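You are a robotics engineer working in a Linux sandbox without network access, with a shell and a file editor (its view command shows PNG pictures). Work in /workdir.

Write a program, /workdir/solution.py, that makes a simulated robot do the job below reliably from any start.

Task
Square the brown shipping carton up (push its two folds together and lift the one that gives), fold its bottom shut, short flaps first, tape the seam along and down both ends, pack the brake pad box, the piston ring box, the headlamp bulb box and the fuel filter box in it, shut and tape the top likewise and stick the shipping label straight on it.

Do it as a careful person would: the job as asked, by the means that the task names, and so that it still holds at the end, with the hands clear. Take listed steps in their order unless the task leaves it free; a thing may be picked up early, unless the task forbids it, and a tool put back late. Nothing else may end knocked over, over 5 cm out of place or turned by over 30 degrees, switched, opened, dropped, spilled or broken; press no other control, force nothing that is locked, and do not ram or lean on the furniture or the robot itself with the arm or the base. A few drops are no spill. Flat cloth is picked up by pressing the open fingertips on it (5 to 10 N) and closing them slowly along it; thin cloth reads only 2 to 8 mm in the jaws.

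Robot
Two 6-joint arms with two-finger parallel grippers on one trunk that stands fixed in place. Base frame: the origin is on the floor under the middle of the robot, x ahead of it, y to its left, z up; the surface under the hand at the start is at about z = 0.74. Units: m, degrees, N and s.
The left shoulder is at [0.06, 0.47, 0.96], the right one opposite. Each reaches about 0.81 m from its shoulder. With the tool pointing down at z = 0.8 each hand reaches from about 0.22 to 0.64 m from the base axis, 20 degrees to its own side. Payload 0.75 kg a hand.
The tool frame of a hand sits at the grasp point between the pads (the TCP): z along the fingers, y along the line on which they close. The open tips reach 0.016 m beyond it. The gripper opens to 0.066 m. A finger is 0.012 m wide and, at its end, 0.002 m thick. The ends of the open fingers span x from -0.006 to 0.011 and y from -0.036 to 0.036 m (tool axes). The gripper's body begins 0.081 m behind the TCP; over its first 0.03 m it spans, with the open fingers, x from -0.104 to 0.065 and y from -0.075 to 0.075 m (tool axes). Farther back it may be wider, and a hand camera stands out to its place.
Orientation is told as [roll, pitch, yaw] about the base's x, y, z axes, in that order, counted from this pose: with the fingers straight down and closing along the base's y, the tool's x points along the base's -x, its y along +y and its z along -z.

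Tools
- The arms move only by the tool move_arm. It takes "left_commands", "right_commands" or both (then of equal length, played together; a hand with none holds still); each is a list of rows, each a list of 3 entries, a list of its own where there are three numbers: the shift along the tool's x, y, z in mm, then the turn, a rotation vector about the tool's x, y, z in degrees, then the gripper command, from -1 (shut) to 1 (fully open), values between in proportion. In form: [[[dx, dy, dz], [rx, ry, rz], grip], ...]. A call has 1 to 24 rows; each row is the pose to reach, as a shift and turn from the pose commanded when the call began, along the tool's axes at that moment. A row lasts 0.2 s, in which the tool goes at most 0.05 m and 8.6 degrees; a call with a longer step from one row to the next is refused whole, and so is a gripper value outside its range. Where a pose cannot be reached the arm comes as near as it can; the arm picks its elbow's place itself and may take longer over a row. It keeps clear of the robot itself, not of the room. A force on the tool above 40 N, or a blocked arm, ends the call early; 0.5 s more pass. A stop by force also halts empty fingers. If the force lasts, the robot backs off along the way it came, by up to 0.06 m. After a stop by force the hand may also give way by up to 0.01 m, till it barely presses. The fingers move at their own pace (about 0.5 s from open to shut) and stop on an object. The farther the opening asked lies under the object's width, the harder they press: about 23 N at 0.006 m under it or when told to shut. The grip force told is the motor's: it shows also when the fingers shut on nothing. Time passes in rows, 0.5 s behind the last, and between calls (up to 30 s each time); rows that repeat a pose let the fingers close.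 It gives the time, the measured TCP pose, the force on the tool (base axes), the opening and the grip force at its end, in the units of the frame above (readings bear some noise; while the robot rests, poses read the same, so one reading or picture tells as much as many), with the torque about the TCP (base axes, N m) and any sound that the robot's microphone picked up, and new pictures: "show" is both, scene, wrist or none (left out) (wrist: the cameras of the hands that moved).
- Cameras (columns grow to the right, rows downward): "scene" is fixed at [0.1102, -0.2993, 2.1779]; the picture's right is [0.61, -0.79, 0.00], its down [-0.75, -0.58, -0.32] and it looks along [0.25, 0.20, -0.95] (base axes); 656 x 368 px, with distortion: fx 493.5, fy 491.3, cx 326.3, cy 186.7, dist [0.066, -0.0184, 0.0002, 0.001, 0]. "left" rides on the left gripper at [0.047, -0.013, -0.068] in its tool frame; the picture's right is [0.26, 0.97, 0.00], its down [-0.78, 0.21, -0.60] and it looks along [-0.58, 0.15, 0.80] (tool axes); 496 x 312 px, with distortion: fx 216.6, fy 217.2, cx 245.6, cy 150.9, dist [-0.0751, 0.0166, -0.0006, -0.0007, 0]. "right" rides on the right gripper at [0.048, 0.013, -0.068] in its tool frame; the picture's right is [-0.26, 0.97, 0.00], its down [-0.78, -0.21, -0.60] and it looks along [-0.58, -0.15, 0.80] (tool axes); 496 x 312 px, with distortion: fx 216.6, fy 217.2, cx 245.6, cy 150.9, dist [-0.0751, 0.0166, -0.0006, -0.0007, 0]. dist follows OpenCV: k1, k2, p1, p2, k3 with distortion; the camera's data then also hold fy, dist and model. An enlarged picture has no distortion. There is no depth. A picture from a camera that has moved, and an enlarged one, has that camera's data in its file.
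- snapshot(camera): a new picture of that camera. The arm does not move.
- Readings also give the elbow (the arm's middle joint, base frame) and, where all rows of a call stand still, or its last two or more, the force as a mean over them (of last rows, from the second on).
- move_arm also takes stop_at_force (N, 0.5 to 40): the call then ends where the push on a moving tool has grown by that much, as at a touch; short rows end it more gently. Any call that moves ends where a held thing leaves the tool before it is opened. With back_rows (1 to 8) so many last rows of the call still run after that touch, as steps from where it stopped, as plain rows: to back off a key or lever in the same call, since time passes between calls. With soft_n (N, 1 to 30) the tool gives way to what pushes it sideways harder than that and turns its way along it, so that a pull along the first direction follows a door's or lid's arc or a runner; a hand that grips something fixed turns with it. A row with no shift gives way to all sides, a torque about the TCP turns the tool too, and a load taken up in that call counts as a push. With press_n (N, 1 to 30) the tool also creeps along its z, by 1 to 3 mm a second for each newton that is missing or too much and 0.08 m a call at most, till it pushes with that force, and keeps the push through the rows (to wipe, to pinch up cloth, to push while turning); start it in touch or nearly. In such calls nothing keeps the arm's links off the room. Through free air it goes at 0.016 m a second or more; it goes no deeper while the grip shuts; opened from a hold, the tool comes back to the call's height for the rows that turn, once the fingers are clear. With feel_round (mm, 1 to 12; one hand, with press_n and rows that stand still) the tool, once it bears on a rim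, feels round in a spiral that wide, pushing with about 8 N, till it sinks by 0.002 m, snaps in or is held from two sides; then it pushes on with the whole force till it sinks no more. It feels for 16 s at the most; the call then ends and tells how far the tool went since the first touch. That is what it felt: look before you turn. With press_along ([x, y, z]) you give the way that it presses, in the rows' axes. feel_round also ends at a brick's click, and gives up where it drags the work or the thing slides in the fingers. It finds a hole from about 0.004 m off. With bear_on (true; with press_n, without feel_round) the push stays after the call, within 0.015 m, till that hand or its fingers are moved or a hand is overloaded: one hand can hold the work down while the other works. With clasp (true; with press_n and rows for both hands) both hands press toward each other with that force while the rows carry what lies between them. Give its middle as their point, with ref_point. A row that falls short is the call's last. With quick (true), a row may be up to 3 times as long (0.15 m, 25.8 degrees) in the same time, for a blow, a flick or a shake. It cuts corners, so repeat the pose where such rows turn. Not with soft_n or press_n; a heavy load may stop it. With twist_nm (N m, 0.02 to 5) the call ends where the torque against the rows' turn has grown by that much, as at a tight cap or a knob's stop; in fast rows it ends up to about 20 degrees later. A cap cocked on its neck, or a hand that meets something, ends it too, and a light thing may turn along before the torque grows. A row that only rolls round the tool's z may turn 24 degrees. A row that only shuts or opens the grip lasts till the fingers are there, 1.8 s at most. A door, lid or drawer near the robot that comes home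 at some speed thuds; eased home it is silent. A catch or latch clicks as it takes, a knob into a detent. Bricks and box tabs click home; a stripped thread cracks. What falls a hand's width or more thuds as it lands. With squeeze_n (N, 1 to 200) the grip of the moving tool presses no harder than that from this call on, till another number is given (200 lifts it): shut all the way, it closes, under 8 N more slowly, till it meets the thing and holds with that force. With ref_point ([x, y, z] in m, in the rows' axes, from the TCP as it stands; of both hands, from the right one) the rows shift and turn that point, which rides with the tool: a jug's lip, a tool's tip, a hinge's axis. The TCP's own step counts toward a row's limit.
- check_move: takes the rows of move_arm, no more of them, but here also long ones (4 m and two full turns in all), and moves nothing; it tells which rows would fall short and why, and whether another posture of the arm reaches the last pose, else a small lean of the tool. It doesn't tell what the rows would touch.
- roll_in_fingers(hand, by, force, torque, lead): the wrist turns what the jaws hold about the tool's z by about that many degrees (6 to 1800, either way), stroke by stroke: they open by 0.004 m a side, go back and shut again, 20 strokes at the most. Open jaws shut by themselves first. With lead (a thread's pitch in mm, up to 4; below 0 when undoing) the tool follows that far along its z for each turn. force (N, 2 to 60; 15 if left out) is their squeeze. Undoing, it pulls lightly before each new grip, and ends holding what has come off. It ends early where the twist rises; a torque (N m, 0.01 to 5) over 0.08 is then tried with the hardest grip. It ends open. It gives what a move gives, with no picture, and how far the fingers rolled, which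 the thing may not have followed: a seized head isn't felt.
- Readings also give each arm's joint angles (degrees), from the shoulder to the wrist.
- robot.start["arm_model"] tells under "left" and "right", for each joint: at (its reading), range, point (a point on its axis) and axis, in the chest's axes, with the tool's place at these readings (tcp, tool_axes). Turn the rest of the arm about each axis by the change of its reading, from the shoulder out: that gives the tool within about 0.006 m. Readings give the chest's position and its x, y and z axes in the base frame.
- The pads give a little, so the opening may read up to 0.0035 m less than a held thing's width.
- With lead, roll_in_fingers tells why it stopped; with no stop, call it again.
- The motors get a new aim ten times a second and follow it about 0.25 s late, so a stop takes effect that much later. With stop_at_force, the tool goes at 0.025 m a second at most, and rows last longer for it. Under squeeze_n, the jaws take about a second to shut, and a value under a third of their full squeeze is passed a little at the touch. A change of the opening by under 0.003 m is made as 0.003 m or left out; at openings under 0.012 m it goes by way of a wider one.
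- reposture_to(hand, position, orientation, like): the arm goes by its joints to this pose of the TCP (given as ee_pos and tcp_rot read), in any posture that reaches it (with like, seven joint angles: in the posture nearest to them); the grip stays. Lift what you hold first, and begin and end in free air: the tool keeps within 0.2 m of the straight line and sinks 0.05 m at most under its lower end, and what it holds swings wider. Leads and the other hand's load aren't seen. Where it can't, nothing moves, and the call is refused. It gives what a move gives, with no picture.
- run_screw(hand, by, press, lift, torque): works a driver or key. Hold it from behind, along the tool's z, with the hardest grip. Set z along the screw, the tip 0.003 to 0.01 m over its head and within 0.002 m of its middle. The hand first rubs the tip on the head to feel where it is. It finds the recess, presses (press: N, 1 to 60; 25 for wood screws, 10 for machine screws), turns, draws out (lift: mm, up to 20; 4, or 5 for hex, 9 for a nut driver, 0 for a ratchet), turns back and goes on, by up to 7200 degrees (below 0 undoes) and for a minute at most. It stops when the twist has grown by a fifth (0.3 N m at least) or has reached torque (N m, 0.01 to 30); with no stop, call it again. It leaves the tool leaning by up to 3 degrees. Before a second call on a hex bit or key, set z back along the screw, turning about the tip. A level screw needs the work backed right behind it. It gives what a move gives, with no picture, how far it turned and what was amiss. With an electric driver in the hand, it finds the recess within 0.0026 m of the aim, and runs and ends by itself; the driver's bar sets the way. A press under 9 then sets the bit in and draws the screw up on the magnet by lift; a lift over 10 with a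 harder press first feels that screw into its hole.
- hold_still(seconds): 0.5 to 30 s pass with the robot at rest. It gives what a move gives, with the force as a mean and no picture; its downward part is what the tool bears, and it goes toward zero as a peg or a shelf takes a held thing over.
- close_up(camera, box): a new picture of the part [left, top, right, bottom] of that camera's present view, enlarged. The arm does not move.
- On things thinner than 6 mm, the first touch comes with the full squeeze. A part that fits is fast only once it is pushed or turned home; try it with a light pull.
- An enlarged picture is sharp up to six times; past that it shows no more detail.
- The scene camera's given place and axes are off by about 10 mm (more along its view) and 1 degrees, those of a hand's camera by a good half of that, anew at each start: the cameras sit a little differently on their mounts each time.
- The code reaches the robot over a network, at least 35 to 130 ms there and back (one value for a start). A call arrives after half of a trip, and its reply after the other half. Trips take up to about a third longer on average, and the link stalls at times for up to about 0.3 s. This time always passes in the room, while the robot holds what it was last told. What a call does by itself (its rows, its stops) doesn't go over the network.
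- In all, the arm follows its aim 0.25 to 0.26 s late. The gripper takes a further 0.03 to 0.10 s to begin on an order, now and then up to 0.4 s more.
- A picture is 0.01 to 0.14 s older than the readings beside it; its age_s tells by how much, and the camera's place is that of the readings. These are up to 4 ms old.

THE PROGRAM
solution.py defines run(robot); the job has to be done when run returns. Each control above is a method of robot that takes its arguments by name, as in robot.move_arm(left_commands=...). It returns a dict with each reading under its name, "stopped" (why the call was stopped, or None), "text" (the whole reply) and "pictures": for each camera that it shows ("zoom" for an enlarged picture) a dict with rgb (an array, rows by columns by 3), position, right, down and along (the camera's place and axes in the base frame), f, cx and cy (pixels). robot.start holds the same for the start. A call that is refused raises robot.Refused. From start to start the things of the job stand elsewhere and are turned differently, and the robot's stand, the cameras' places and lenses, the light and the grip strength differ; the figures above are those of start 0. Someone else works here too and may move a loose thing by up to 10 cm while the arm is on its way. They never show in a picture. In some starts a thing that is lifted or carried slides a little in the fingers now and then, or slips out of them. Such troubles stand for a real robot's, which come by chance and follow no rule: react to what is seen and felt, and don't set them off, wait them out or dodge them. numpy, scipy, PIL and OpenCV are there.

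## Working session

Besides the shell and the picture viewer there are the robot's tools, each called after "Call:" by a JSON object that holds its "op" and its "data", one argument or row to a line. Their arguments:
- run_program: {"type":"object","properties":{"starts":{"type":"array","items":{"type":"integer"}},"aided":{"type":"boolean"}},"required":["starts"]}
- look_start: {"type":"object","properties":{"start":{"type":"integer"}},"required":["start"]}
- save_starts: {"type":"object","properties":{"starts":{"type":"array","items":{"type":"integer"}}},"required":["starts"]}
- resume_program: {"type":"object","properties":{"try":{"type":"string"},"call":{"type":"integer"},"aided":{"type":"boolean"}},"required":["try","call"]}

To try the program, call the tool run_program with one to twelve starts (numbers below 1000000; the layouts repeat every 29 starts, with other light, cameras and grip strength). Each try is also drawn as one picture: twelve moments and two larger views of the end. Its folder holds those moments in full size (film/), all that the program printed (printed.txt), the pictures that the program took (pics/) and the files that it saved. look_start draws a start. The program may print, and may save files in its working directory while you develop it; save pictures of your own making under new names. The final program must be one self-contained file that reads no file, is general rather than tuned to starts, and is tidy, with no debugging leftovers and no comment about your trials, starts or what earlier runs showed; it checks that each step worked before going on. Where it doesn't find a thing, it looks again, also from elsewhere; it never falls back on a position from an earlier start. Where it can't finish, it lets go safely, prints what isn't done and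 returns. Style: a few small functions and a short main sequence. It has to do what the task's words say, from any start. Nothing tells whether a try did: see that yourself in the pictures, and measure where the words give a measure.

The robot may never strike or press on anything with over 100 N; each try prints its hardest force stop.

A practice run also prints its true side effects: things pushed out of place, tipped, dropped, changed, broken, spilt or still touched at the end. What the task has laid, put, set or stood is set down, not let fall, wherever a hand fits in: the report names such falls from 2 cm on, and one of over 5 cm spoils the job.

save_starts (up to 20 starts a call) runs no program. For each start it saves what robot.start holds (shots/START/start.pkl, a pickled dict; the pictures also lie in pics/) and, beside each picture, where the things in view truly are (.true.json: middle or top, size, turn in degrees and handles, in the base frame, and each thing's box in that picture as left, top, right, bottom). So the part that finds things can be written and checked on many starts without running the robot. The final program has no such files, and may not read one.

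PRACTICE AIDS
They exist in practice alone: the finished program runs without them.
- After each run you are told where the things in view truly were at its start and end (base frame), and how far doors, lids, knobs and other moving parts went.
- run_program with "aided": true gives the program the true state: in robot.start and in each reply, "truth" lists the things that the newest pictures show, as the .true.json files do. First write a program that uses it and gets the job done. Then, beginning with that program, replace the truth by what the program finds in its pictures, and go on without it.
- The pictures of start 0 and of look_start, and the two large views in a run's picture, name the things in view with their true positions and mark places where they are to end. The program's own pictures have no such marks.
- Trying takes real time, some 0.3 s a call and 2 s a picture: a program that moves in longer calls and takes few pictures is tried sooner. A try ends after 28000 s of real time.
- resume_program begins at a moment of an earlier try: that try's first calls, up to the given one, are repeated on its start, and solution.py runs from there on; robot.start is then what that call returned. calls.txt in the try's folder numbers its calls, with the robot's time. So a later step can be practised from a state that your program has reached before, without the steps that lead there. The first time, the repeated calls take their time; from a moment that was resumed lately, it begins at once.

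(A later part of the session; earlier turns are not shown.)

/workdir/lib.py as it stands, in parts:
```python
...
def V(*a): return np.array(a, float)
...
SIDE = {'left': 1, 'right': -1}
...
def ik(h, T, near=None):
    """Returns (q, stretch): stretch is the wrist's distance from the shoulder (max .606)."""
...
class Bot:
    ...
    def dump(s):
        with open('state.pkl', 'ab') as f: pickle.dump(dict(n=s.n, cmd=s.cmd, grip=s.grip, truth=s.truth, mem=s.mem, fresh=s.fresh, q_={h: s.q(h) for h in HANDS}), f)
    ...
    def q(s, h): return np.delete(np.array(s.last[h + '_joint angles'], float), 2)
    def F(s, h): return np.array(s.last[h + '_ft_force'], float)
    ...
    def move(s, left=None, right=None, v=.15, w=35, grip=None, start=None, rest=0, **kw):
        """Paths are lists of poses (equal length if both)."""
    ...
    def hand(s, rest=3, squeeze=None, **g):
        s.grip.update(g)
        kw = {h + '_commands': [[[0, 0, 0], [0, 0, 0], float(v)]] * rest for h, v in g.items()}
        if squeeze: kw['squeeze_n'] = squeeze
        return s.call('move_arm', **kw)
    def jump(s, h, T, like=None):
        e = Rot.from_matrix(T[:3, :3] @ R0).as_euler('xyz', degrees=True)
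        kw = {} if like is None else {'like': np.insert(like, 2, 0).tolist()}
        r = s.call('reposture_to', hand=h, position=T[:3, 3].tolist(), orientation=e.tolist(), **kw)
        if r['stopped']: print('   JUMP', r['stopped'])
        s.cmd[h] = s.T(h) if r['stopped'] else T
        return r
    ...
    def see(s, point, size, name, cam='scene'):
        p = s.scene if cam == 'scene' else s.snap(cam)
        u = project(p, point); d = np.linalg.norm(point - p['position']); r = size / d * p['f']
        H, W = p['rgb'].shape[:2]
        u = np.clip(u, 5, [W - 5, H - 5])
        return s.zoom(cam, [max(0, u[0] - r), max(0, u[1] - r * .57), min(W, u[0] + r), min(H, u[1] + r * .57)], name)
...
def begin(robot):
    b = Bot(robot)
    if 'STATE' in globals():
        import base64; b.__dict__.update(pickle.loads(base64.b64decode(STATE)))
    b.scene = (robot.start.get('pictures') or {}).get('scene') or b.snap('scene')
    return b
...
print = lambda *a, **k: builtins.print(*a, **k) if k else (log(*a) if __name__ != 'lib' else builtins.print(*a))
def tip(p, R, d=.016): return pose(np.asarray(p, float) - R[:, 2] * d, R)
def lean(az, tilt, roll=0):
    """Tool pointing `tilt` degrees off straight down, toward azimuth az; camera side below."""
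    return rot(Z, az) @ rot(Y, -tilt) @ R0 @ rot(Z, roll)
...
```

```bash
cd /workdir && cat mk.sh dry.py && for f in e2.py e8.py e9.py e10.py; do echo "=== $f"; cat $f; done
```

```text
#!/bin/bash
# usage: mk.sh [-r RUN CALL] files...
: > /tmp/state.py
if [ "$1" = "-r" ]; then
python3 - $2 $3 > /tmp/state.py <<'PY'
import sys, pickle, base64, glob
f=open(glob.glob(f'runs/{int(sys.argv[1]):03d}_*/state.pkl')[0],'rb'); got=None
while True:
    try: s=pickle.load(f)
    except EOFError: break
    if s['n']==int(sys.argv[2]): got=s
assert got
print('STATE =', repr(base64.b64encode(pickle.dumps(got))))
PY
shift 3
fi
cat /tmp/state.py lib.py "$@" > solution.py; python3 dry.py
"""Kinematic dry run of solution.py from its embedded STATE."""
import sys, os, pickle, base64, numpy as np
src=open('/workdir/solution.py').read(); os.makedirs('/tmp/dry',exist_ok=True); os.chdir('/tmp/dry')
for f in os.listdir('.'): os.remove(f)
g={'__name__':'dry'}; exec(src,g); globals().update({k:v for k,v in g.items() if not k.startswith('__') and k!='print'})
g['DRY']=True
st=pickle.loads(base64.b64decode(g['STATE'])) if 'STATE' in g else None
s0=pickle.load(open('/workdir/shots/0/start.pkl','rb'))
class Fake:
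    class Refused(Exception): pass
    def __init__(s):
        s.T={h:(st['cmd'][h] if st else pose(s0[h+'_ee_pos'],rpy(*s0[h+'_tcp_rot']))) for h in HANDS}
        s.q={h:ik(h,s.T[h],(st or {}).get('q_',{}).get(h))[0] for h in HANDS}; s.t=0
        s.start=s.reply()
    def reply(s):
        r=dict(stopped=None,text='',time_s=s.t,pictures=dict(s0['pictures'],zoom=s0['pictures']['scene']))
        for h in HANDS:
            r[h+'_ee_pos']=s.T[h][:3,3].copy(); r[h+'_tcp_rot']=Rot.from_matrix(s.T[h][:3,:3]@R0).as_euler('xyz',degrees=True)
            r[h+'_ft_force']=[0,0,0]; r[h+'_torque']=[0,0,0]; r[h+'_finger_gap']=.004; r[h+'_grasp_force']=0; r[h+'_joint angles']=np.insert(s.q[h],2,0)
        return r
    def move_arm(s,**k):
        for h in HANDS:
            if h+'_commands' in k:
                P=[s.T[h]@pose(np.array(r[0])/1000,Rot.from_rotvec(r[1],degrees=True).as_matrix()) for r in k[h+'_commands']]
                s.q[h]=trace(h,P,s.q[h])[0][-1]; s.T[h]=P[-1]; n=len(P)
        s.t+=.2*n+.5
        return s.reply()
    def reposture_to(s,hand,position,orientation,like=None):
        s.T[hand]=pose(position,rpy(*orientation)); q,D=ik(hand,s.T[hand],np.delete(like,2) if like else s.q[hand]); s.q[hand]=q
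        if D>.602 or (q<LO).any() or (q>HI).any(): g['log']('   PLAN jump',hand,q.round(),D)
        return s.reply()
    def __getattr__(s,n): return lambda **k: s.reply()
g['run'](Fake())
print(''.join(l for l in open('log.txt') if 'PLAN' in l or len(sys.argv)>1) if os.path.exists('log.txt') else '', 'dry done')
=== e2.py
def run(robot):
    b = begin(robot)
    RL, RR = lean(-90, 30, 90), lean(90, 30, -90)
    def rep(*a): log(b.n, *a, 'L', tips(b,'left'), b.F('left'), 'R', tips(b,'right'), b.F('right'), b.truth['left wall']['now'], b.truth['left wall']['pivot'], b.truth['back wall']['pivot'])
    b.move(left=tip(V(.47,.265,.80), lean(0,0)), right=tip(V(.47,-.21,.85), RR), grip=dict(left=-1,right=-1))
    b.move(left=tip(V(.47,.265,.742), lean(0,0)), v=.05)
    b.move(left=tip(V(.46,.21,.742), lean(0,0)), v=.05, show='scene'); rep('pushed')
    b.move(left=tip(V(.46,.23,.80), lean(0,0)))
    b.move(left=tip(V(.46,.23,.80), RL))
    zr=.751
    y=b.truth['left wall']['pivot'][1]-.075; x=b.truth['left wall']['pivot'][0]
    b.jump('left',tip(V(x,.258+y,.78), RL)); b.jump('right',tip(V(x,-.178+y,.78), RR))
    b.go(left=tip(V(x,.256+y,.748), RL), right=tip(V(x,-.176+y,zr+.003), RR), v=.06, tol=.002); rep('at')
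    b.move(left=shifted(b.cmd['left'],V(0,0,-.008)), right=shifted(b.cmd['right'],V(0,0,-.003)), v=.03); rep('at')
    b.move(left=shifted(b.cmd['left'],V(-.003,-.022,0)), right=shifted(b.cmd['right'],V(-.003,.022,0)), v=.06, show='wrist'); rep('in')
    for k in range(3):
        b.move(left=shifted(b.cmd['left'],V(-.006,-.012,0)), right=shifted(b.cmd['right'],V(-.006,.012,.002)), v=.06, show='wrist'); rep('in')
    b.move(right=shifted(b.cmd['right'],V(0,0,.03)),v=.03, show='wrist'); rep('lift')
    A = V(x,.245+y,.741); B = V(x,.005+y,.744)
    for th,pre in ((15,.035),(25,.025),(35,.02),(45,.015),(55,.012),(65,.01),(75,.01),(85,.01),(95,.01)):
        C = B+.172*V(0,-np.cos(np.radians(th)),np.sin(np.radians(th)))
        s = V(0,-.06*min(1,th/60),0)
        b.move(left=tip(A+s+pre*V(-.4,-1,0), lean(-90,30+17*min(1,max(0,th-30)/40),90)), right=tip(C+s+pre*V(-.4,1,0),lean(90,30+20*min(1,th/40),-90)), v=.05, w=15, show='both'); rep(th)
        if th in (45,95): b.see(V(.47,.04,.8),.3,f's{th}')
    b.move(right=shifted(b.cmd['right'],V(0,-.05,0)), show='both'); rep('off')
    b.move(right=shifted(b.cmd['right'],V(0,-.1,0.05)), show='both'); rep('off')
    b.call('hold_still',seconds=10); b.see(V(.47,.04,.8),.3,'s2'); b.snap('scene'); rep('10 s')
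    b.dump()
=== e8.py
def pinch(C, back=0):
    R = aim(V(0,-1,1), x=-Y)
    return C @ pose(V(-.122,.03,-.133+.02-back), R)
def run(robot):
    b = begin(robot)
    b.snap('scene'); C=carton_truth(b); rep(b,'start')
    C=pose(C[:3,3],rot(Z,azim(C[:3,2]))@np.column_stack([Y,Z,X]))
    b.hand(right=.2,rest=1)
    b.move(right=shifted(b.cmd['right'],V(0,-.03,.03)))
    T=shifted(pinch(C,.06),V(0,-.04,.06)); b.jump('right',T,like=ik('right',T)[0])
    b.go(right=pinch(C,.05))
    b.go(right=pinch(C),v=.08); b.hand(right=-1)
    U=pose(V(.47,0,.89),C[:3,:3])
    b.move(right=pinch(U),v=.08)
    E=standing(V(.42,.06,.915),62)
    b.move(right=[pinch(shifted(blend(U,E,s),Z*.045*np.sin(s*np.pi))) for s in np.linspace(0,1,9)[1:]],w=30,show='scene'); rep(b,'turned',b.q('right'))
    E[2,3]=.74+.137+.008
    b.move(right=pinch(E),v=.04,show='scene'); rep(b,'down')
    b.hand(right=0)
    b.move(right=pinch(E,.06),show='scene'); rep(b,'off')
    C=carton_truth(b); c=C[:3,3]; az=azim(C[:3,0]); a=heading(az); n=np.cross(Z,a)
    R=dict(right=lean(az,15), left=lean(az+180,10))
    def P(al,r=.055,dz=0): return {h: tip(c+SIDE[h]*a*.122+Z*(.047+dz)+r*(-SIDE[h]*a*np.sin(np.radians(al))+Z*np.cos(np.radians(al))),R[h]) for h in HANDS}
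    b.move(right=P(-25,dz=.08)['right'],grip=dict(right=-1))
    T=P(-25,dz=.06)['left']; log(ik('left',T)); b.hand(left=-1); b.jump('left',T,like=ik('left',T)[0])
    b.go(**P(-25)); b.snap('scene'); rep(b,'ready')
    def sweep(a0,a1): return paths([P(x) for x in np.linspace(a0,a1,int(abs(a1-a0)/10)+2)[1:]])
    last=-25
    for al in (10,30,50,70,90,110,130,150):
        r=b.move(**sweep(last,al),v=.08,show='scene'); rep(b,al); last=al
        if r['stopped']: break
    for k in range(3):
        b.move(**{h:shifted(b.cmd[h],Z*.04) for h in HANDS},show='scene'); rep(b,'up')
    b.call('hold_still',seconds=20); b.snap('scene'); rep(b,'20s')
    b.see(c,.3,'b')
    b.dump()
=== e9.py
def run(robot):
    b = begin(robot)
    b.snap('scene'); C=carton_truth(b); C=standing(C[:3,3],azim(C[:3,0]))
    hold=lambda C,up=0: C@pose(V(-.122,0,-.133+.018-up),aim(V(0,.2,1),x=-Y))
    b.move(right=hold(C,.05)); b.go(right=hold(C),v=.08); b.hand(right=-1)
    E=standing(V(.42,.02,C[2,3]),90); b.mem['C']=E
    b.move(right=[hold(C,.02),hold(blend(C,E,.5),.02),hold(E,.02),hold(E,.004)],v=.08); b.hand(right=0); b.move(right=hold(E,.06),show='scene'); rep(b,'placed')
    C=carton_truth(b); c=C[:3,3]; az=azim(C[:3,0]); a=heading(az); n=np.cross(Z,a)
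    R=dict(right=lean(az,12), left=lean(az+180,12))
    def P(al,r=.055,dz=0): return {h: tip(c+SIDE[h]*a*.122+Z*(.047+dz)+r*(-SIDE[h]*a*np.sin(np.radians(al))+Z*np.cos(np.radians(al))),R[h]) for h in HANDS}
    b.move(right=P(-25,dz=.07)['right']); b.hand(left=.4,right=.4)
    T=P(-25,dz=.05)['left']; b.jump('left',T,like=ik('left',T)[0])
    b.go(**P(-25)); b.snap('scene'); rep(b,'ready')
    def sweep(a0,a1): return paths([P(x) for x in np.linspace(a0,a1,int(abs(a1-a0)/10)+2)[1:]])
    last=-25
    for al in (10,30,50,70,90,110,130,150):
        r=b.move(**sweep(last,al),v=.08,show='scene'); rep(b,al); last=al
        if r['stopped']: break
    for k in range(3):
        b.move(**{h:shifted(b.cmd[h],Z*.035) for h in HANDS},show='scene'); rep(b,'up')
    b.call('hold_still',seconds=20); b.snap('scene'); rep(b,'20s')
    b.see(c,.3,'b')
    b.dump()
=== e10.py
def run(robot):
    b = begin(robot); b.mem['C']=standing(V(.434,.017,.876),81)
    b.move(**{h:shifted(b.cmd[h],Z*.035-SIDE[h]*Y*.015) for h in HANDS},show='scene'); rep(b,'up')
    b.move(**{h:shifted(b.cmd[h],Z*.06) for h in HANDS},show='scene'); rep(b,'up')
    b.move(**{h:shifted(b.cmd[h],Z*.05+SIDE[h]*Y*.1) for h in HANDS},show='scene'); rep(b,'up')
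    b.see(V(.43,.02,.92),.25,'a')
    C=carton_truth(b); C=standing(C[:3,3],azim(C[:3,0]))
    hold=lambda C,up=0: C@pose(V(0,-.087,-.137+.018-up),aim(V(-.4,0,1),x=X))
    b.move(left=hold(C,.05),grip=dict(left=0)); b.go(left=hold(C),v=.08); b.hand(left=-1)
    E=standing(V(.43,.06,C[2,3]),42); b.mem['C']=E
    b.move(left=[hold(C,.035),hold(blend(C,E,.5),.035),hold(E,.035),hold(E,.004)],v=.08); b.hand(left=0); b.move(left=hold(E,.06),show='scene'); rep(b,'placed')
    C=carton_truth(b); c=C[:3,3]; az=azim(C[:3,0]); a=heading(az); n=np.cross(Z,a)
    R=dict(right=lean(az+35,45), left=lean(az-90,30))
    def P(al,r=.06,dz=0): return {h: tip(c+SIDE[h]*n*.087+Z*(.051+dz)+r*(-SIDE[h]*n*np.sin(np.radians(al))+Z*np.cos(np.radians(al))),R[h]) for h in HANDS}
    b.hand(left=-1,right=-1)
    b.move(**P(-25,dz=.055))
    b.go(**P(-25)); b.snap('scene'); rep(b,'ready')
    def sweep(a0,a1): return paths([P(x) for x in np.linspace(a0,a1,int(abs(a1-a0)/10)+2)[1:]])
    last=-25
    for al in (10,30,50,70,80,90):
        r=b.move(**sweep(last,al),v=.08,show='scene'); rep(b,al); last=al
        if r['stopped']: break
    b.see(c,.25,'b')
    b.dump()
```

```bash
cd /workdir && for f in e12.py e15.py e16.py e17.py e19.py; do echo "=== $f"; cat $f; done; echo; echo "=== 015"; sed -n '/^def run/,$p' runs/015_start0/solution.py; cat runs/015_start0/log.txt | cut -c1-200
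```

```text
=== e12.py
def run(robot):
    b = begin(robot); b.mem['C']=standing(V(.449,.052,.876),43); b.snap('scene'); b.mem['ysign']=-1
    C=carton_truth(b); c=C[:3,3]; az=azim(C[:3,0]); a=heading(az); n=np.cross(Z,a)
    P=lambda al,r=.06: tip(c+n*.087+Z*.051+r*(-n*np.sin(np.radians(al))+Z*np.cos(np.radians(al))),lean(az-90,30))
    b.move(left=[P(x) for x in (40,55,70,85,100)],v=.08)
    R=lean(az+52,54)
    b.move(right=shifted(b.cmd['right'],Z*.018),v=.05,show='scene'); rep(b,'light')
    b.hand(right=1)
    goal=c+a*.04+Z*.068
    b.move(right=tip(goal,R),v=.05)
    for k in range(2):
        d=goal-tips(b,'right'); b.move(right=shifted(b.cmd['right'],d*V(1,1,.5)),v=.05,show='scene'); rep(b,'slid',goal)
    b.move(right=shifted(b.cmd['right'],-Z*.016),v=.03,show='scene'); rep(b,'held')
    b.move(left=shifted(b.cmd['left'],Z*.08+n*.05),show='both'); rep(b,'left off')
    b.see(c,.22,'h')
    G=pose(V(.634,.323,.778)); T=pose(V(.447,.358,.776),lean(0,10,180))
    b.hand(left=1,rest=1)
    U=shifted(T,V(0,0,.13)); b.jump('left',U,like=ik('left',U)[0])
    b.go(left=T, v=.08); b.hand(left=-1, rest=5)
    b.move(left=[shifted(b.cmd['left'],V(0,0,.1)),pose(V(.447,.358,1.0),lean(0,0,180))], v=.1, show='scene')
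    b.mem['H']=H=pose(V(-.187,.035,0),lean(0,37,180)) if 'DRY' in globals() else inv(gun_truth(b))@b.T('left'); log(H)
    g=gun_pose(V(.33,.25,.88),az,-5)@H
    b.move(left=[turned(shifted(b.cmd['left'],V(-.04,0,.05)),b.cmd['left'][:3,3],Z,60),g],show='scene'); grep(b,'hang',b.q('left'))
    P=gun_pose(c-a*.165+Z*.01,az,-5)
    b.move(left=[shifted(P,n*.15-a*.02+Z*.02)@H,P@H],show='scene'); grep(b,'near')
    for k in range(2):
        if 'DRY' in globals(): break
        b.move(left=shifted(b.cmd['left'],P[:3,3]-gun_truth(b)[:3,3]),show='scene'); grep(b,'near')
    b.see(P[:3,3]+Z*.05,.2,'a')
    b.dump()
=== e15.py
def run(robot):
    b = begin(robot); L=V(.498,.522,.824); R=lean(0,68,90)
    def lr(t):
        log(b.n,t,tips(b,'left'),b.F('left'),b.gap('left'),{k:v for k,v in b.fresh.get('shipping label',{}).items() if k!='name'})
    b.move(left=shifted(b.cmd['left'],Z*.12),grip=dict(left=.3)); T=tip(V(.46,.522,.92),R); b.jump('left',T,like=ik('left',T,V(0,0,0,0,-50,-90))[0]); log(b.q('left'))
    b.go(left=tip(L-X*.02+Z*.004,R),v=.06); b.snap('left','a'); lr('before')
    b.go(left=tip(L+X*.016-Z*.004,R),v=.05); b.snap('left','b'); lr('in')
    b.hand(left=-1,rest=4); b.snap('left','c'); lr('shut')
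    for k in range(3):
        b.move(left=shifted(b.cmd['left'],V(-.01,0,.02)),v=.04,show='wrist'); lr('up')
    b.snap('left','d'); b.see(L,.12,'e')
    b.move(left=shifted(b.cmd['left'],V(-.04,0,.08)),v=.06,show='wrist'); lr('up')
    b.snap('left','f')
    b.dump()
=== e16.py
def run(robot):
    b = begin(robot); c=V(.408,.082,.929); az=42; a=heading(az); n=np.cross(Z,a); R=lean(az,68,90); S=standing(c,az,1)
    def lr(t):
        l=b.fresh.get('shipping label')
        log(b.n,t,at(inv(S),tips(b,'left')),b.F('left'),l and (at(inv(S),l['centre']),l['yaw'],l['tilt'],l['foot_top_z']),carton_truth(b)[:3,3])
    b.move(right=shifted(b.cmd['right'],V(0,-.12,.03)))
    b.move(left=[shifted(b.cmd['left'],Z*.1),tip(V(.45,.3,1.06),lean(20,68,90)),tip(c-a*.03+Z*.09,R)],show='scene'); lr('over')
    b.see(c,.15,'a')
    for s,z in ((-.03,.055),(-.042,.035),(-.048,.018),(-.05,.004)):
        b.go(left=tip(c+a*s+Z*z,R),v=.04); b.snap('scene'); lr(z)
    b.see(c,.15,'b')
    b.hand(left=-.7); b.snap('scene'); lr('open')
    for k in range(3):
        b.move(left=shifted(b.cmd['left'],-a*.012+Z*.002),v=.04,show='scene'); lr('back')
    b.see(c,.15,'c')
    b.move(left=shifted(b.cmd['left'],-a*.01+Z*.05),v=.04,show='scene'); lr('back')
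    b.see(c,.15,'d')
    b.dump()
=== e17.py
def run(robot):
    b = begin(robot); az=43; a=heading(az); n=np.cross(Z,a); c=V(.412,.087,.876); H=b.mem['H']
    def to(s,z,t,y=0,k=0,v=.05): b.move(left=gun_pose(c+a*s+Z*z+n*y,az,t)@pose(V(0,0,0),rot(Y,k))@H,v=v,w=15,show='scene'); grep(b)
    R=lean(az+52,50); P=c-a*.05-n*.058+Z*.053
    b.move(right=[shifted(b.cmd['right'],Z*.03),tip(P+Z*.04,R)],grip=dict(right=-1))
    b.go(right=tip(P+Z*.012,R),v=.05); b.move(right=shifted(b.cmd['right'],-Z*.028),v=.04,show='scene'); rep(b,'hold')
    for p in ((0,.058,10),(.1,.058,10),(.145,.06,12,-.008,3),(.15,.08,35,-.016,8),(.145,.07,56,-.016,8),(.115,.07,62,-.016,8),(.10,.078,64,-.016,8),(.092,.082,65,-.016,8),(.092,.068,65,-.016,8),(.092,.054,65,-.016,8),(.092,.085,65,-.016,8),(.092,.095,65,-.016,8),(.092,.105,65,-.016,8),(.092,.115,65,-.016,8),(.092,.125,65,-.016,8),(.12,.13,30,-.016,8),(.17,.1,20)): to(*p)
    b.move(left=shifted(b.cmd['left'],Z*.06+n*.03))
    g=gun_pose(V(.33,.25,.88),az,-5)@H; U=pose(V(.447,.358,1.0),lean(0,0,180))
    b.move(left=[gun_pose(c+a*.1+n*.15+Z*.06,az,10)@H,g,turned(shifted(U,V(-.04,0,.05)),U[:3,3],Z,60),U],right=tip(c-a*.05-n*.15+Z*.1,R))
    T=pose(V(.447,.358,.776),lean(0,10,180))
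    b.move(left=[shifted(T,Z*.1),shifted(T,Z*.004)],v=.06)
    b.hand(left=.3); b.move(left=shifted(T,Z*.17))
    T=tip(c+a*.2+n*.09+Z*.05,lean(az-125,45)); b.jump('left',T,like=ik('left',T)[0]); b.snap('left','a')
    b.dump()
=== e19.py
def run(robot):
    b = begin(robot); b.mem['C']=standing(V(.411,.084,.876),42); b.mem['end']='t'
    b.move(left=shifted(b.cmd['left'],Z*.06),show='scene'); C=carton_truth(b); c=C[:3,3]; az=azim(C[:3,0])
    def clasp(c,az,roll,out):
        F=standing(c,az,1)@pose(V(0,0,0),rot(X,roll))
        return {h:F@tip(V(s*(.124+out),0,0),lean(90+90*s,42)) for h,s in SIDE.items()}
    b.hand(left=1,right=1,rest=1)
    P=clasp(c+Z*.09,az,-20,.04)
    for h in HANDS: b.jump(h,P[h],like=ik(h,P[h])[0])
    b.go(**clasp(c,az,-45,.02),v=.1); b.snap('scene'); rep(b,'ready')
    b.move(**clasp(c,az,-45,-.016),v=.05,show='scene'); rep(b,'clasp')
    e=V(.45,.02,.829)
    L=[clasp(c+(e-c)*u+Z*h,az+(90-az)*u,-45+90*u,-.016) for u,h in ((0,.02),(.12,.035),(.25,.05),(.37,.06),(.5,.06),(.62,.06),(.75,.055),(.87,.04),(1,.025),(1,.002))]
    for k in (slice(0,2),slice(2,5),slice(5,9),slice(9,10)):
        b.move(**paths(L[k]),v=.08,w=25,show='scene'); rep(b,'tip')
    b.see(e,.25,'a')
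    b.move(**clasp(e,90,45,.03),v=.06); b.move(**clasp(e+Z*.1,90,0,.06),show='scene'); rep(b,'off')
    b.mem['C']=pose(e,np.column_stack([Y,-Z,-X])); C=carton_truth(b); log(C)
    def pinch(C,back=0): return C@pose(V(-.122,-.01*np.sign(up),.133-.02+back),aim(V(0,-.8*np.sign(up),-1),x=-Y*np.sign(up)))
    up=C[2,1]
    b.hand(right=.2,rest=1)
    T=shifted(pinch(C,.06),V(0,-.02,.06)); b.jump('right',T,like=ik('right',T)[0])
    b.go(right=pinch(C,.05)); b.go(right=pinch(C),v=.08); b.hand(right=-1); rep(b,'pinched',b.gap('right'))
    U=shifted(C,Z*.05); E=standing(V(.40,-.02,.793+.04),85,1); b.mem['C']=shifted(E,-Z*.04)
    b.move(right=pinch(U),v=.08)
    b.move(right=[pinch(shifted(blend(U,E,s),Z*.035*np.sin(s*np.pi))) for s in np.linspace(0,1,9)[1:]],w=30,show='scene'); rep(b,'turned',b.q('right'))
    b.move(right=pinch(shifted(E,-Z*.034)),v=.04,show='scene'); rep(b,'down')
    b.hand(right=0); b.move(right=pinch(shifted(E,-Z*.034),.05),show='scene'); rep(b,'off')
    b.see(E[:3,3],.25,'b')
    b.dump()

=== 015
def run(robot):
    b = begin(robot)
    def rep(*a): log(b.n, *a, 'L', tips(b,'left'), b.F('left'), 'R', tips(b,'right'), b.F('right'), b.angles(), b.truth['back wall']['pivot'])
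    b.move(right=shifted(b.cmd['right'],V(0,-.008,-.002)), v=.03)
    b.move(left=shifted(b.cmd['left'],V(0,.035,.02)), v=.05)
    b.move(left=shifted(b.cmd['left'],V(0,.02,.12)))
    b.jump('left', pose(V(.3,.35,1.05),lean(0,0)), like=V(20,0,100,0,80,20))
    B=V(.472,-.077,.744); RR=b.cmd['right'][:3,:3]
    def P(th,r=.176,dz=-.003): return tip(B+r*V(0,-np.cos(np.radians(th)),np.sin(np.radians(th)))+V(0,0,dz),RR)
    for th in (100,110,120,130,140,150):
        b.move(right=P(th+3), v=.04, show='scene'); rep(th)
    for th in (135,120,110,100,90,80,70):
        b.move(right=P(th,.176+max(0,110-th)*.0005,0), v=.04, show='scene'); rep(th)
    b.move(right=shifted(b.cmd['right'],V(0,-.05,.03)), v=.03, show='scene'); rep('off')
    b.see(V(.47,.04,.8),.3,'s2')
    b.dump()
   PLAN 29 right  limit0:[ 31.  30.  87.  59.  50. 176.] limit1:[ 30.  30.  88.  59.  50. 175.] limit2:[ 30.  29.  88.  59.  51. 174.]
   PLAN 33 right  limit0:[ 30.  29.  88.  59.  51. 174.] limit1:[ 30.  30.  87.  59.  50. 176.] limit2:[ 31.  31.  85.  59.  50. 177.] limit3:[ 32.  32.  84.  58.  50. 178.] limit4:[ 32.  33.  82.  58
33 100 L [0.302 0.349 1.029] [ 4.3 -1.7  0.4] R [ 0.472 -0.063  0.919] [-2.8 -2.9 10.8] bbf=0 btf=0 bw=84 fbf=1 ftf=0 lbf=0 ltf=0 lw=96 rbf=0 rtf=-0 rw=96 [0.479, -0.058, 0.913]
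   PLAN 34 right  limit0:[ 33.  34.  80.  57.  50. 180.] limit1:[ 34.  35.  79.  57.  49. 181.] limit2:[ 34.  36.  78.  57.  49. 182.] limit3:[ 35.  37.  77.  57.  49. 183.] limit4:[ 36.  38.  75.  56
34 110 L [0.301 0.349 1.029] [ 4.5 -2.1  0.8] R [ 0.47  -0.04   0.915] [ 0.3  1.  12.2] bbf=0 btf=0 bw=76 fbf=1 ftf=0 lbf=0 ltf=0 lw=104 rbf=0 rtf=-0 rw=104 [0.478, -0.035, 0.908]
   PLAN 35 right  limit0:[ 36.  38.  75.  56.  48. 183.] limit1:[ 36.  39.  74.  56.  48. 184.] limit2:[ 37.  40.  73.  56.  48. 185.] limit3:[ 38.  41.  71.  56.  47. 185.] limit4:[ 38.  42.  70.  55
35 120 L [0.301 0.35  1.029] [ 4.  -2.2  0.4] R [ 0.464 -0.009  0.897] [0.9 1.9 7.5] bbf=0 btf=0 bw=59 fbf=1 ftf=0 lbf=0 ltf=0 lw=121 rbf=0 rtf=-0 rw=121 [0.47, -0.004, 0.89]
   PLAN 36 right  limit0:[ 38.  42.  70.  55.  47. 186.] limit1:[ 39.  43.  69.  55.  47. 186.] limit2:[ 39.  45.  68.  55.  46. 187.] limit3:[ 40.  46.  66.  55.  46. 187.] limit4:[ 40.  47.  65.  55
36 130 L [0.301 0.35  1.029] [ 3.7 -1.9 -0.1] R [ 0.462 -0.01   0.891] [0.5 2.7 7. ] bbf=0 btf=0 bw=56 fbf=1 ftf=0 lbf=0 ltf=0 lw=124 rbf=0 rtf=-0 rw=124 [0.469, -0.005, 0.884]
   PLAN 37 right  limit0:[ 40.  47.  65.  55.  46. 188.] limit1:[ 41.  48.  64.  55.  45. 188.] limit2:[ 41.  50.  62.  55.  45. 189.] limit3:[ 41.  51.  61.  55.  45. 189.] limit4:[ 42.  52.  60.  54
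37 140 L [0.301 0.35  1.029] [ 3.6 -1.8  0.4] R [0.467 0.004 0.872] [-5.9 -7.  11.4] bbf=0 btf=0 bw=45 fbf=1 ftf=0 lbf=0 ltf=0 lw=135 rbf=0 rtf=-0 rw=135 [0.473, 0.008, 0.864]
   PLAN 38 right  limit0:[ 42.  52.  60.  54.  45. 189.] limit1:[ 42.  53.  58.  54.  44. 190.] limit2:[ 42.  55.  57.  54.  44. 190.] limit3:[ 43.  56.  56.  54.  44. 190.] limit4:[ 43.  57.  54.  54
38 150 L [0.301 0.35  1.029] [ 2.8 -1.2 -0.4] R [0.477 0.021 0.871] [ -9.  -11.2  24.5] bbf=0 btf=0 bw=45 fbf=1 ftf=0 lbf=0 ltf=0 lw=135 rbf=0 rtf=-0 rw=135 [0.483, 0.026, 0.863]
   PLAN 39 right  limit0:[ 43.  57.  54.  54.  44. 190.] limit1:[ 43.  56.  56.  54.  44. 190.] limit2:[ 42.  55.  57.  55.  44. 190.] limit3:[ 42.  54.  58.  55.  44. 189.] limit4:[ 42.  52.  60.  55
39 135 L [0.301 0.35  1.029] [ 2.4 -1.   0.2] R [ 0.46  -0.006  0.872] [ 5.9  6.6 -0.6] bbf=0 btf=0 bw=45 fbf=1 ftf=0 lbf=0 ltf=0 lw=135 rbf=0 rtf=-0 rw=135 [0.467, -0.002, 0.864]
   PLAN 40 right  limit0:[ 41.  48.  64.  54.  46. 189.] limit1:[ 40.  47.  65.  55.  46. 188.] limit2:[ 40.  45.  66.  55.  46. 188.] limit3:[ 39.  44.  68.  55.  47. 187.] limit4:[ 38.  43.  69.  55
40 120 L [0.3   0.35  1.029] [ 1.5 -1.1  0.2] R [ 0.462 -0.045  0.896] [ 6.3  5.4 -1.6] bbf=0 btf=0 bw=58 fbf=1 ftf=0 lbf=0 ltf=0 lw=122 rbf=0 rtf=-0 rw=122 [0.468, -0.041, 0.888]
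   PLAN 41 right  limit0:[ 37.  41.  71.  55.  48. 186.] limit1:[ 37.  40.  73.  56.  48. 185.] limit2:[ 36.  39.  74.  56.  48. 184.] limit3:[ 36.  37.  75.  56.  49. 184.] limit4:[ 35.  36.  77.  56
41 110 L [0.3   0.35  1.029] [ 2.2 -1.7 -0.4] R [ 0.463 -0.073  0.91 ] [7.  3.5 0. ] bbf=0 btf=0 bw=69 fbf=1 ftf=0 lbf=0 ltf=0 lw=111 rbf=0 rtf=-0 rw=111 [0.469, -0.07, 0.902]
   PLAN 42 right  limit0:[ 35.  36.  77.  56.  49. 183.] limit1:[ 34.  35.  78.  56.  49. 182.] limit2:[ 34.  34.  79.  57.  50. 182.] limit3:[ 33.  33.  80.  57.  50. 181.] limit4:[ 32.  32.  81.  57
42 100 L [0.3   0.35  1.029] [ 2.3 -0.4  1. ] R [ 0.464 -0.103  0.92 ] [ 6.8  2.7 -3.3] bbf=0 btf=0 bw=80 fbf=1 ftf=0 lbf=0 ltf=0 lw=100 rbf=0 rtf=-0 rw=100 [0.47, -0.1, 0.911]
   PLAN 43 right  limit0:[ 32.  32.  81.  57.  51. 181.] limit1:[ 32.  32.  82.  57.  51. 180.] limit2:[ 31.  31.  83.  57.  52. 179.] limit3:[ 30.  30.  84.  57.  52. 179.] limit4:[ 30.  30.  85.  57
43 90 L [0.3   0.35  1.029] [ 1.4 -1.5  0. ] R [ 0.463 -0.136  0.929] [ 6.9  3.1 -2.8] bbf=0 btf=0 bw=91 fbf=1 ftf=0 lbf=0 ltf=0 lw=89 rbf=0 rtf=-0 rw=89 [0.471, -0.135, 0.913]
   PLAN 44 right  limit0:[ 29.  29.  86.  57.  53. 177.] limit1:[ 28.  28.  87.  57.  53. 177.] limit2:[ 27.  28.  87.  58.  54. 176.] limit3:[ 27.  27.  88.  58.  54. 175.] limit4:[ 26.  27.  89.  58
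44 80 L [0.3   0.35  1.029] [ 2.3 -1.  -0.2] R [ 0.464 -0.169  0.931] [ 7.  3. -2.] bbf=0 btf=0 bw=92 fbf=1 ftf=0 lbf=0 ltf=0 lw=88 rbf=0 rtf=-0 rw=88 [0.471, -0.137, 0.913]
45 70 L [0.3   0.35  1.029] [ 1.6 -0.8  0.8] R [ 0.464 -0.202  0.928] [ 7.6  1.6 -3.3] bbf=0 btf=0 bw=92 fbf=1 ftf=0 lbf=0 ltf=0 lw=88 rbf=0 rtf=-0 rw=88 [0.471, -0.137, 0.913]
46 off L [0.3   0.35  1.029] [ 2.4 -0.2 -0.5] R [ 0.464 -0.252  0.956] [ 5.8  1.6 -2.6] bbf=0 btf=0 bw=92 fbf=1 ftf=0 lbf=0 ltf=0 lw=88 rbf=0 rtf=-0 rw=88 [0.471, -0.137, 0.913]
```

View /workdir/start0/pics/000_scene.png

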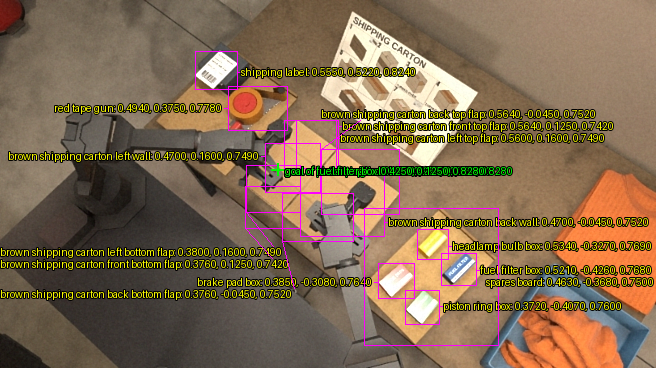

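```bash
cd /workdir && ls shots/0 shots/0/pics && python3 -c "
import json
for t in json.load(open('shots/0/pics/000_scene.true.json')): print({k:v for k,v in t.items() if k!='box'})
" | cut -c1-260
```

```text
shots/0:
pics
start.pkl

shots/0/pics:
000_left.json
000_left.png
000_left.true.json
000_right.json
000_right.png
000_right.true.json
000_scene.json
000_scene.png
000_scene.true.jsonTraceback (most recent call last):
  File "<string>", line 3, in <module>
    for t in json.load(open('shots/0/pics/000_scene.true.json')): print({k:v for k,v in t.items() if k!='box'})
                                                                                        ^^^^^^^
AttributeError: 'str' object has no attribute 'items'
```

```bash
cd /workdir && python3 -c "
import json
d=json.load(open('shots/0/pics/000_scene.true.json')); print(d.keys())
for k,v in d.items():
  if isinstance(v,list):
    for t in v: print({k:v for k,v in t.items() if k!='box'})
  else: print(k,v)
" | cut -c1-330
python3 - <<'E'
import json,numpy as np
for n in range(29):
    T={}
    for c in ('left','right','scene'):
        d=json.load(open(f'/workdir/shots/{n}/pics/000_{c}.true.json'))
        L=[v for v in d.values() if isinstance(v,list)][0]
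        T.update({t['name'].replace('brown shipping carton ',''):t for t in L})
    f=lambda k,key='centre': np.round(T[k][key][:2],3).tolist() if k in T else None
    c=(np.array(T['left wall']['centre'])+np.array(T['right wall']['centre']))/2 if 'right wall' in T else None
    print(n,'lw',f('left wall'),'bw',f('back wall'),T['back wall']['yaw'],'gun',np.round(T['red tape gun']['handles'][0][:2],3).tolist(),T['red tape gun']['yaw'],'sp',f('spares board'),T['spares board']['yaw'], 'lab',f('shipping label'))
E
```

```text
dict_keys(['time_s', 'things'])
time_s 0.0
{'name': 'brake pad box', 'centre': [0.385, -0.308, 0.764], 'size': [0.085, 0.052, 0.03], 'yaw': -11.0, 'tilt': 0, 'foot_top_z': [0.749, 0.779]}
{'name': 'brown shipping carton inside', 'top': [0.425, 0.125, 0.828], 'size': [0.228, 0.158], 'yaw': -90.0}
{'name': 'piston ring box', 'centre': [0.372, -0.407, 0.76], 'size': [0.075, 0.055, 0.022], 'yaw': -4.0, 'tilt': 0, 'foot_top_z': [0.749, 0.771]}
{'name': 'headlamp bulb box', 'centre': [0.534, -0.327, 0.769], 'size': [0.078, 0.04, 0.04], 'yaw': -6.0, 'tilt': 0, 'foot_top_z': [0.749, 0.789]}
{'name': 'fuel filter box', 'centre': [0.521, -0.426, 0.768], 'size': [0.088, 0.038, 0.038], 'yaw': -9.0, 'tilt': 0, 'foot_top_z': [0.749, 0.787]}
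{'name': 'shipping label', 'centre': [0.555, 0.522, 0.824], 'size': [0.076, 0.114, 0.0], 'yaw': -90.0, 'tilt': 0, 'foot_top_z': [0.823, 0.825]}
{'name': 'brown shipping carton left bottom flap', 'centre': [0.38, 0.16, 0.749], 'handles': [[0.345, 0.133, 0.75]], 'moves': 'turns', 'axis': [0.0, -1.0, 0.03], 'pivot': [0.423, 0.16, 0.749], 'now': 0.0, 'shut_open': [90.0, 0.0]}
{'name': 'brown shipping carton front bottom flap', 'centre': [0.376, 0.125, 0.742], 'handles': [[0.341, 0.164, 0.742]], 'moves': 'turns', 'axis': [0.0, 1.0, 0.0], 'pivot': [0.419, 0.125, 0.742], 'now': 0.0, 'shut_open': [90.0, 0.0]}
{'name': 'brown shipping carton left wall', 'centre': [0.47, 0.16, 0.749], 'moves': 'turns', 'axis': [-1.0, 0.0, 0.0], 'pivot': [0.47, 0.075, 0.75], 'now': 2.0, 'shut_open': [90.0, 0.0]}
{'name': 'brown shipping carton back bottom flap', 'centre': [0.376, -0.045, 0.752], 'handles': [[0.341, -0.084, 0.752]], 'moves': 'turns', 'axis': [0.0, -1.0, 0.0], 'pivot': [0.419, -0.045, 0.752], 'now': 0.0, 'shut_open': [90.0, 0.0]}
{'name': 'brown shipping carton back wall', 'centre': [0.47, -0.045, 0.752], 'moves': 'turns', 'axis': [-1.0, 0.0, 0.0], 'pivot': [0.47, -0.165, 0.75], 'now': 178.0, 'shut_open': [90.0, 0.0]}
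{'name': 'brown shipping carton left top flap', 'centre': [0.56, 0.16, 0.749], 'handles': [[0.595, 0.16, 0.749]], 'moves': 'turns', 'axis': [0.0, 1.0, -0.03], 'pivot': [0.517, 0.16, 0.749], 'now': 0.0, 'shut_open': [90.0, 0.0]}
{'name': 'brown shipping carton front top flap', 'centre': [0.564, 0.125, 0.742], 'handles': [[0.599, 0.125, 0.742]], 'moves': 'turns', 'axis': [0.0, -1.0, 0.0], 'pivot': [0.521, 0.125, 0.742], 'now': 0.0, 'shut_open': [90.0, 0.0]}
{'name': 'brown shipping carton back top flap', 'centre': [0.564, -0.045, 0.752], 'handles': [[0.599, -0.045, 0.752]], 'moves': 'turns', 'axis': [0.0, 1.0, 0.0], 'pivot': [0.521, -0.045, 0.752], 'now': 0.0, 'shut_open': [90.0, 0.0]}
{'name': 'spares board', 'centre': [0.463, -0.368, 0.75], 'size': [0.21, 0.34, 0.021], 'yaw': -97.0, 'tilt': 0, 'foot_top_z': [0.74, 0.761]}
{'name': 'red tape gun', 'centre': [0.494, 0.375, 0.778], 'size': [0.307, 0.125, 0.058], 'yaw': 0.0, 'tilt': 0, 'foot_top_z': [0.749, 0.807], 'handles': [[0.4, 0.358, 0.778]]}Traceback (most recent call last):
  File "<stdin>", line 10, in <module>
KeyError: 'yaw'
```

```bash
cd /workdir && python3 - <<'E'
import json,numpy as np
for n in range(29):
    T={}
    for c in ('left','right','scene'):
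        d=json.load(open(f'/workdir/shots/{n}/pics/000_{c}.true.json'))
        T.update({t['name'].replace('brown shipping carton ',''):t for t in d['things']})
    f=lambda k,key='centre': np.round(T[k][key][:2],3).tolist() if k in T else None
    a=np.array(T['left wall']['pivot']);b=np.array(T['back wall']['pivot'])
    c=a+(b-a)/.24*.035
    print(n,'mid',c[:2].round(3),round(np.degrees(np.arctan2(*(a-b)[1::-1]))),'gun',np.round(T['red tape gun']['handles'][0][:2],3).tolist(),T['red tape gun']['yaw'],'sp',f('spares board'),T['spares board']['yaw'], 'lab',f('shipping label'), T.get('shipping label',{}).get('yaw'))
E
python3 - <<'E'
import pickle,pprint
s=pickle.load(open('/workdir/shots/0/start.pkl','rb'))
print([k for k in s]); pprint.pprint(s['arm_model']['right'],width=200)
print({k:(v if k!='rgb' else v.shape) for k,v in s['pictures']['scene'].items()})
E
```

```text
0 mid [0.47 0.04] 90 gun [0.4, 0.358] 0.0 sp [0.463, -0.368] -97.0 lab [0.555, 0.522] -90.0
1 mid [0.396 0.019] 81 gun [0.345, 0.344] 1.0 sp [0.491, -0.389] -180.0 lab [0.498, 0.51] -89.0
2 mid [ 0.439 -0.088] 85 gun [0.333, 0.303] -3.0 sp [0.435, -0.402] 86.0 lab [0.496, 0.459] -93.0
['stopped', 'text', 'time_s', 'left_ee_pos', 'left_tcp_rot', 'left_ft_force', 'left_torque', 'left_finger_gap', 'left_grasp_force', 'left_joint angles', 'left_elbow', 'right_ee_pos', 'right_tcp_rot', 'right_ft_force', 'right_torque', 'right_finger_gap', 'right_grasp_force', 'right_joint angles', 'right_elbow', 'chest position', 'chest axes', 'pictures', 'arm_model']
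{'at': [51.18, 12.17, 0.0, 77.13, 0.04, 91.65, 50.94],
 'axis': [[0.0, 0.0, 1.0], [-0.7791, 0.6269, 0.0], [0.0, 0.0, 0.0], [-0.7791, 0.6269, 0.0], [0.6268, 0.7791, 0.0122], [-0.7791, 0.6269, 0.0007], [-0.011, -0.0125, -0.9999]],
 'point': [[0.06, -0.47, -0.0481], [0.06, -0.47, 0.0], [0.06, -0.47, 0.0], [0.1361, -0.3754, 0.2807], [0.2615, -0.2195, 0.2831], [0.3242, -0.1416, 0.2844], [0.323, -0.143, 0.1796]],
 'range': [[-175.0, 175.0], [-104.0, 70.0], [0.0, 0.0], [2.0, 178.0], [-175.0, 175.0], [-105.0, 126.0], [-175.0, 175.0]],
 'slides': [False, False, False, False, False, False, False],
 'tcp': [0.3221, -0.1441, 0.0847],
 'tool_axes': [[-0.9999, -0.0033, 0.0102], [-0.0034, 0.9999, -0.0125], [-0.0102, -0.0125, -0.9999]]}
{'position': array([ 0.1102, -0.2993,  2.1779]), 'right': array([ 0.6124, -0.7906,  0.    ]), 'down': array([-0.7489, -0.5801, -0.3204]), 'along': array([ 0.2533,  0.1962, -0.9473]), 'f': 493.5, 'cx': 326.3, 'cy': 186.7, 'fy': 491.3, 'dist': array([ 0.066 , -0.0184,  0.0002,  0.001 ,  0.    ]), 'model': 'radial', 'age_s': 0.096, 'rgb': (368, 656, 3)}Traceback (most recent call last):
  File "<stdin>", line 10, in <module>
KeyError: 'red tape gun'
```

```bash
cd /workdir && cat > lay.py <<'E'
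import json,numpy as np
def layout(n):
    T={}
    for c in ('left','right','scene'):
        d=json.load(open(f'/workdir/shots/{n}/pics/000_{c}.true.json'))
        T.update({t['name'].replace('brown shipping carton ',''):t for t in d['things']})
    return T
if __name__=='__main__':
  for n in range(29):
    T=layout(n)
    f=lambda k,key='centre': np.round(np.ravel(T[k][key])[:2],3).tolist() if k in T else None
    y=lambda k:T.get(k,{}).get('yaw')
    try:
        a=np.array(T['left wall']['pivot']);b=np.array(T['back wall']['pivot'])
        c=(a+(b-a)/.24*.035)[:2].round(3),round(np.degrees(np.arctan2(*(a-b)[1::-1])))
    except KeyError: c=(None,None)
    print(n,'mid',*c,'gun',f('red tape gun','handles'),y('red tape gun'),'sp',f('spares board'),y('spares board'), 'lab',f('shipping label'), y('shipping label'))
E
python3 lay.py
```

```text
0 mid [0.47 0.04] 90 gun [0.4, 0.358] 0.0 sp [0.463, -0.368] -97.0 lab [0.555, 0.522] -90.0
1 mid [0.396 0.019] 81 gun [0.345, 0.344] 1.0 sp [0.491, -0.389] -180.0 lab [0.498, 0.51] -89.0
2 mid [ 0.439 -0.088] 85 gun [0.333, 0.303] -3.0 sp [0.435, -0.402] 86.0 lab [0.496, 0.459] -93.0
3 mid [ 0.406 -0.097] 84 gun None None sp [0.507, -0.492] -103.0 lab [0.504, 0.413] -92.0
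4 mid [ 0.42 -0.01] 90 gun [0.35, 0.308] 0.0 sp [0.471, -0.371] 100.0 lab [0.505, 0.472] -90.0
5 mid [ 0.473 -0.016] 95 gun [0.352, 0.293] 3.0 sp [0.418, -0.406] 3.0 lab [0.499, 0.465] -87.0
6 mid [ 0.486 -0.059] 97 gun [0.394, 0.259] -1.0 sp [0.547, -0.471] 12.0 lab [0.551, 0.421] -91.0
7 mid [ 0.423 -0.095] 81 gun [0.38, 0.248] 1.0 sp [0.487, -0.42] -93.0 lab [0.533, 0.414] -89.0
8 mid [ 0.474 -0.005] 89 gun [0.43, 0.357] -1.0 sp [0.535, -0.364] 98.0 lab [0.588, 0.519] -91.0
9 mid [ 0.452 -0.021] 102 gun [0.363, 0.308] -3.0 sp [0.538, -0.418] 118.0 lab [0.526, 0.464] -93.0
10 mid [ 0.417 -0.058] 94 gun [0.344, 0.249] -2.0 sp [0.368, -0.451] 179.0 lab [0.504, 0.408] -92.0
11 mid [0.439 0.005] 95 gun None None sp None None lab [0.505, 0.572] -90.0
12 mid [0.447 0.02 ] 99 gun [0.344, 0.344] -2.0 sp [0.448, -0.361] 81.0 lab [0.505, 0.503] -92.0
13 mid [ 0.403 -0.102] 90 gun [0.344, 0.209] 0.0 sp [0.44, -0.504] 0.0 lab [0.499, 0.373] -90.0
14 mid [ 0.424 -0.077] 103 gun [0.362, 0.249] 3.0 sp [0.435, -0.443] -71.0 lab [0.51, 0.419] -87.0
15 mid [ 0.35  -0.149] 93 gun [0.323, 0.195] 3.0 sp [0.404, -0.549] -177.0 lab [0.468, 0.368] -87.0
16 mid [0.387 0.045] 101 gun [0.37, 0.384] 4.0 sp [0.481, -0.322] 13.0 lab [0.514, 0.558] -86.0
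17 mid [0.464 0.067] 86 gun None None sp [0.492, -0.381] -30.0 lab [0.539, 0.524] -90.0
18 mid [ 0.418 -0.084] 80 gun [0.342, 0.244] -2.0 sp [0.487, -0.476] 62.0 lab [0.503, 0.402] -92.0
19 mid [ 0.42 -0.06] 90 gun [0.35, 0.258] 0.0 sp [0.574, -0.453] 102.0 lab [0.505, 0.422] -90.0
20 mid [ 0.47 -0.01] 90 gun [0.4, 0.308] 0.0 sp [0.49, -0.345] -90.0 lab [0.555, 0.472] -90.0
21 mid [ 0.498 -0.123] 95 gun [0.38, 0.26] -2.0 sp [0.499, -0.504] -95.0 lab [0.541, 0.418] -92.0
22 mid [0.398 0.105] 85 gun [0.361, 0.411] -1.0 sp [0.374, -0.292] 0.0 lab [0.518, 0.573] -91.0
23 mid [0.401 0.074] 111 gun [0.339, 0.392] 0.0 sp [0.436, -0.267] -89.0 lab [0.493, 0.557] -90.0
24 mid [ 0.42 -0.06] 90 gun None None sp [0.586, -0.495] 88.0 lab [0.505, 0.422] -90.0
25 mid [ 0.467 -0.085] 83 gun [0.445, 0.24] 2.0 sp None None lab [0.594, 0.409] -88.0
26 mid [ 0.457 -0.118] 109 gun [0.352, 0.238] 5.0 sp None None lab [0.492, 0.415] -85.0
27 mid [0.482 0.109] 90 gun None None sp None None lab [0.605, 0.572] -90.0
28 mid [0.484 0.073] 82 gun [0.437, 0.406] -5.0 sp None None lab [0.605, 0.556] -95.0
```

```bash
cd /workdir
cat > e20.py <<'E'
def run(robot):
    b = begin(robot); D=[]
    def rec(h):
        D.append((h,b.cmd[h].copy(),b.q(h),b.F(h),np.array(b.last[h+'_torque']),b.T(h)))
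    for h,p,R in (('right',V(.42,-.10,.75),lean(60,25)),('left',V(.42,.18,.75),lean(-60,25,90))):
        b.hand(**{h:-1})
        T=tip(p+Z*.08,R); b.jump(h,T,like=ik(h,T)[0]); rec(h)
        for d in ((.03,0,.08),(0,.03,.08),(-.03,0,.06),(0,-.03,.04),(0,0,.02),(0,0,0),(0,0,-.008),(0,0,-.016),(.008,0,-.016),(.016,0,-.016),(0,.016,-.016),(-.016,0,-.016),(0,-.016,-.016),(0,0,-.008),(0,0,.03),(0,0,.2)):
            b.move(**{h:tip(p+V(*d),R)},v=.06); rec(h)
        b.move(**{h:tip(p+V(-.1,SIDE[h]*.15,.25),R)})
    pickle.dump(D,open('k.pkl','wb'))
    b.see(V(.463,-.368,.75),.22,'a')
E
./mk.sh e20.py
```

```text
 dry done
```

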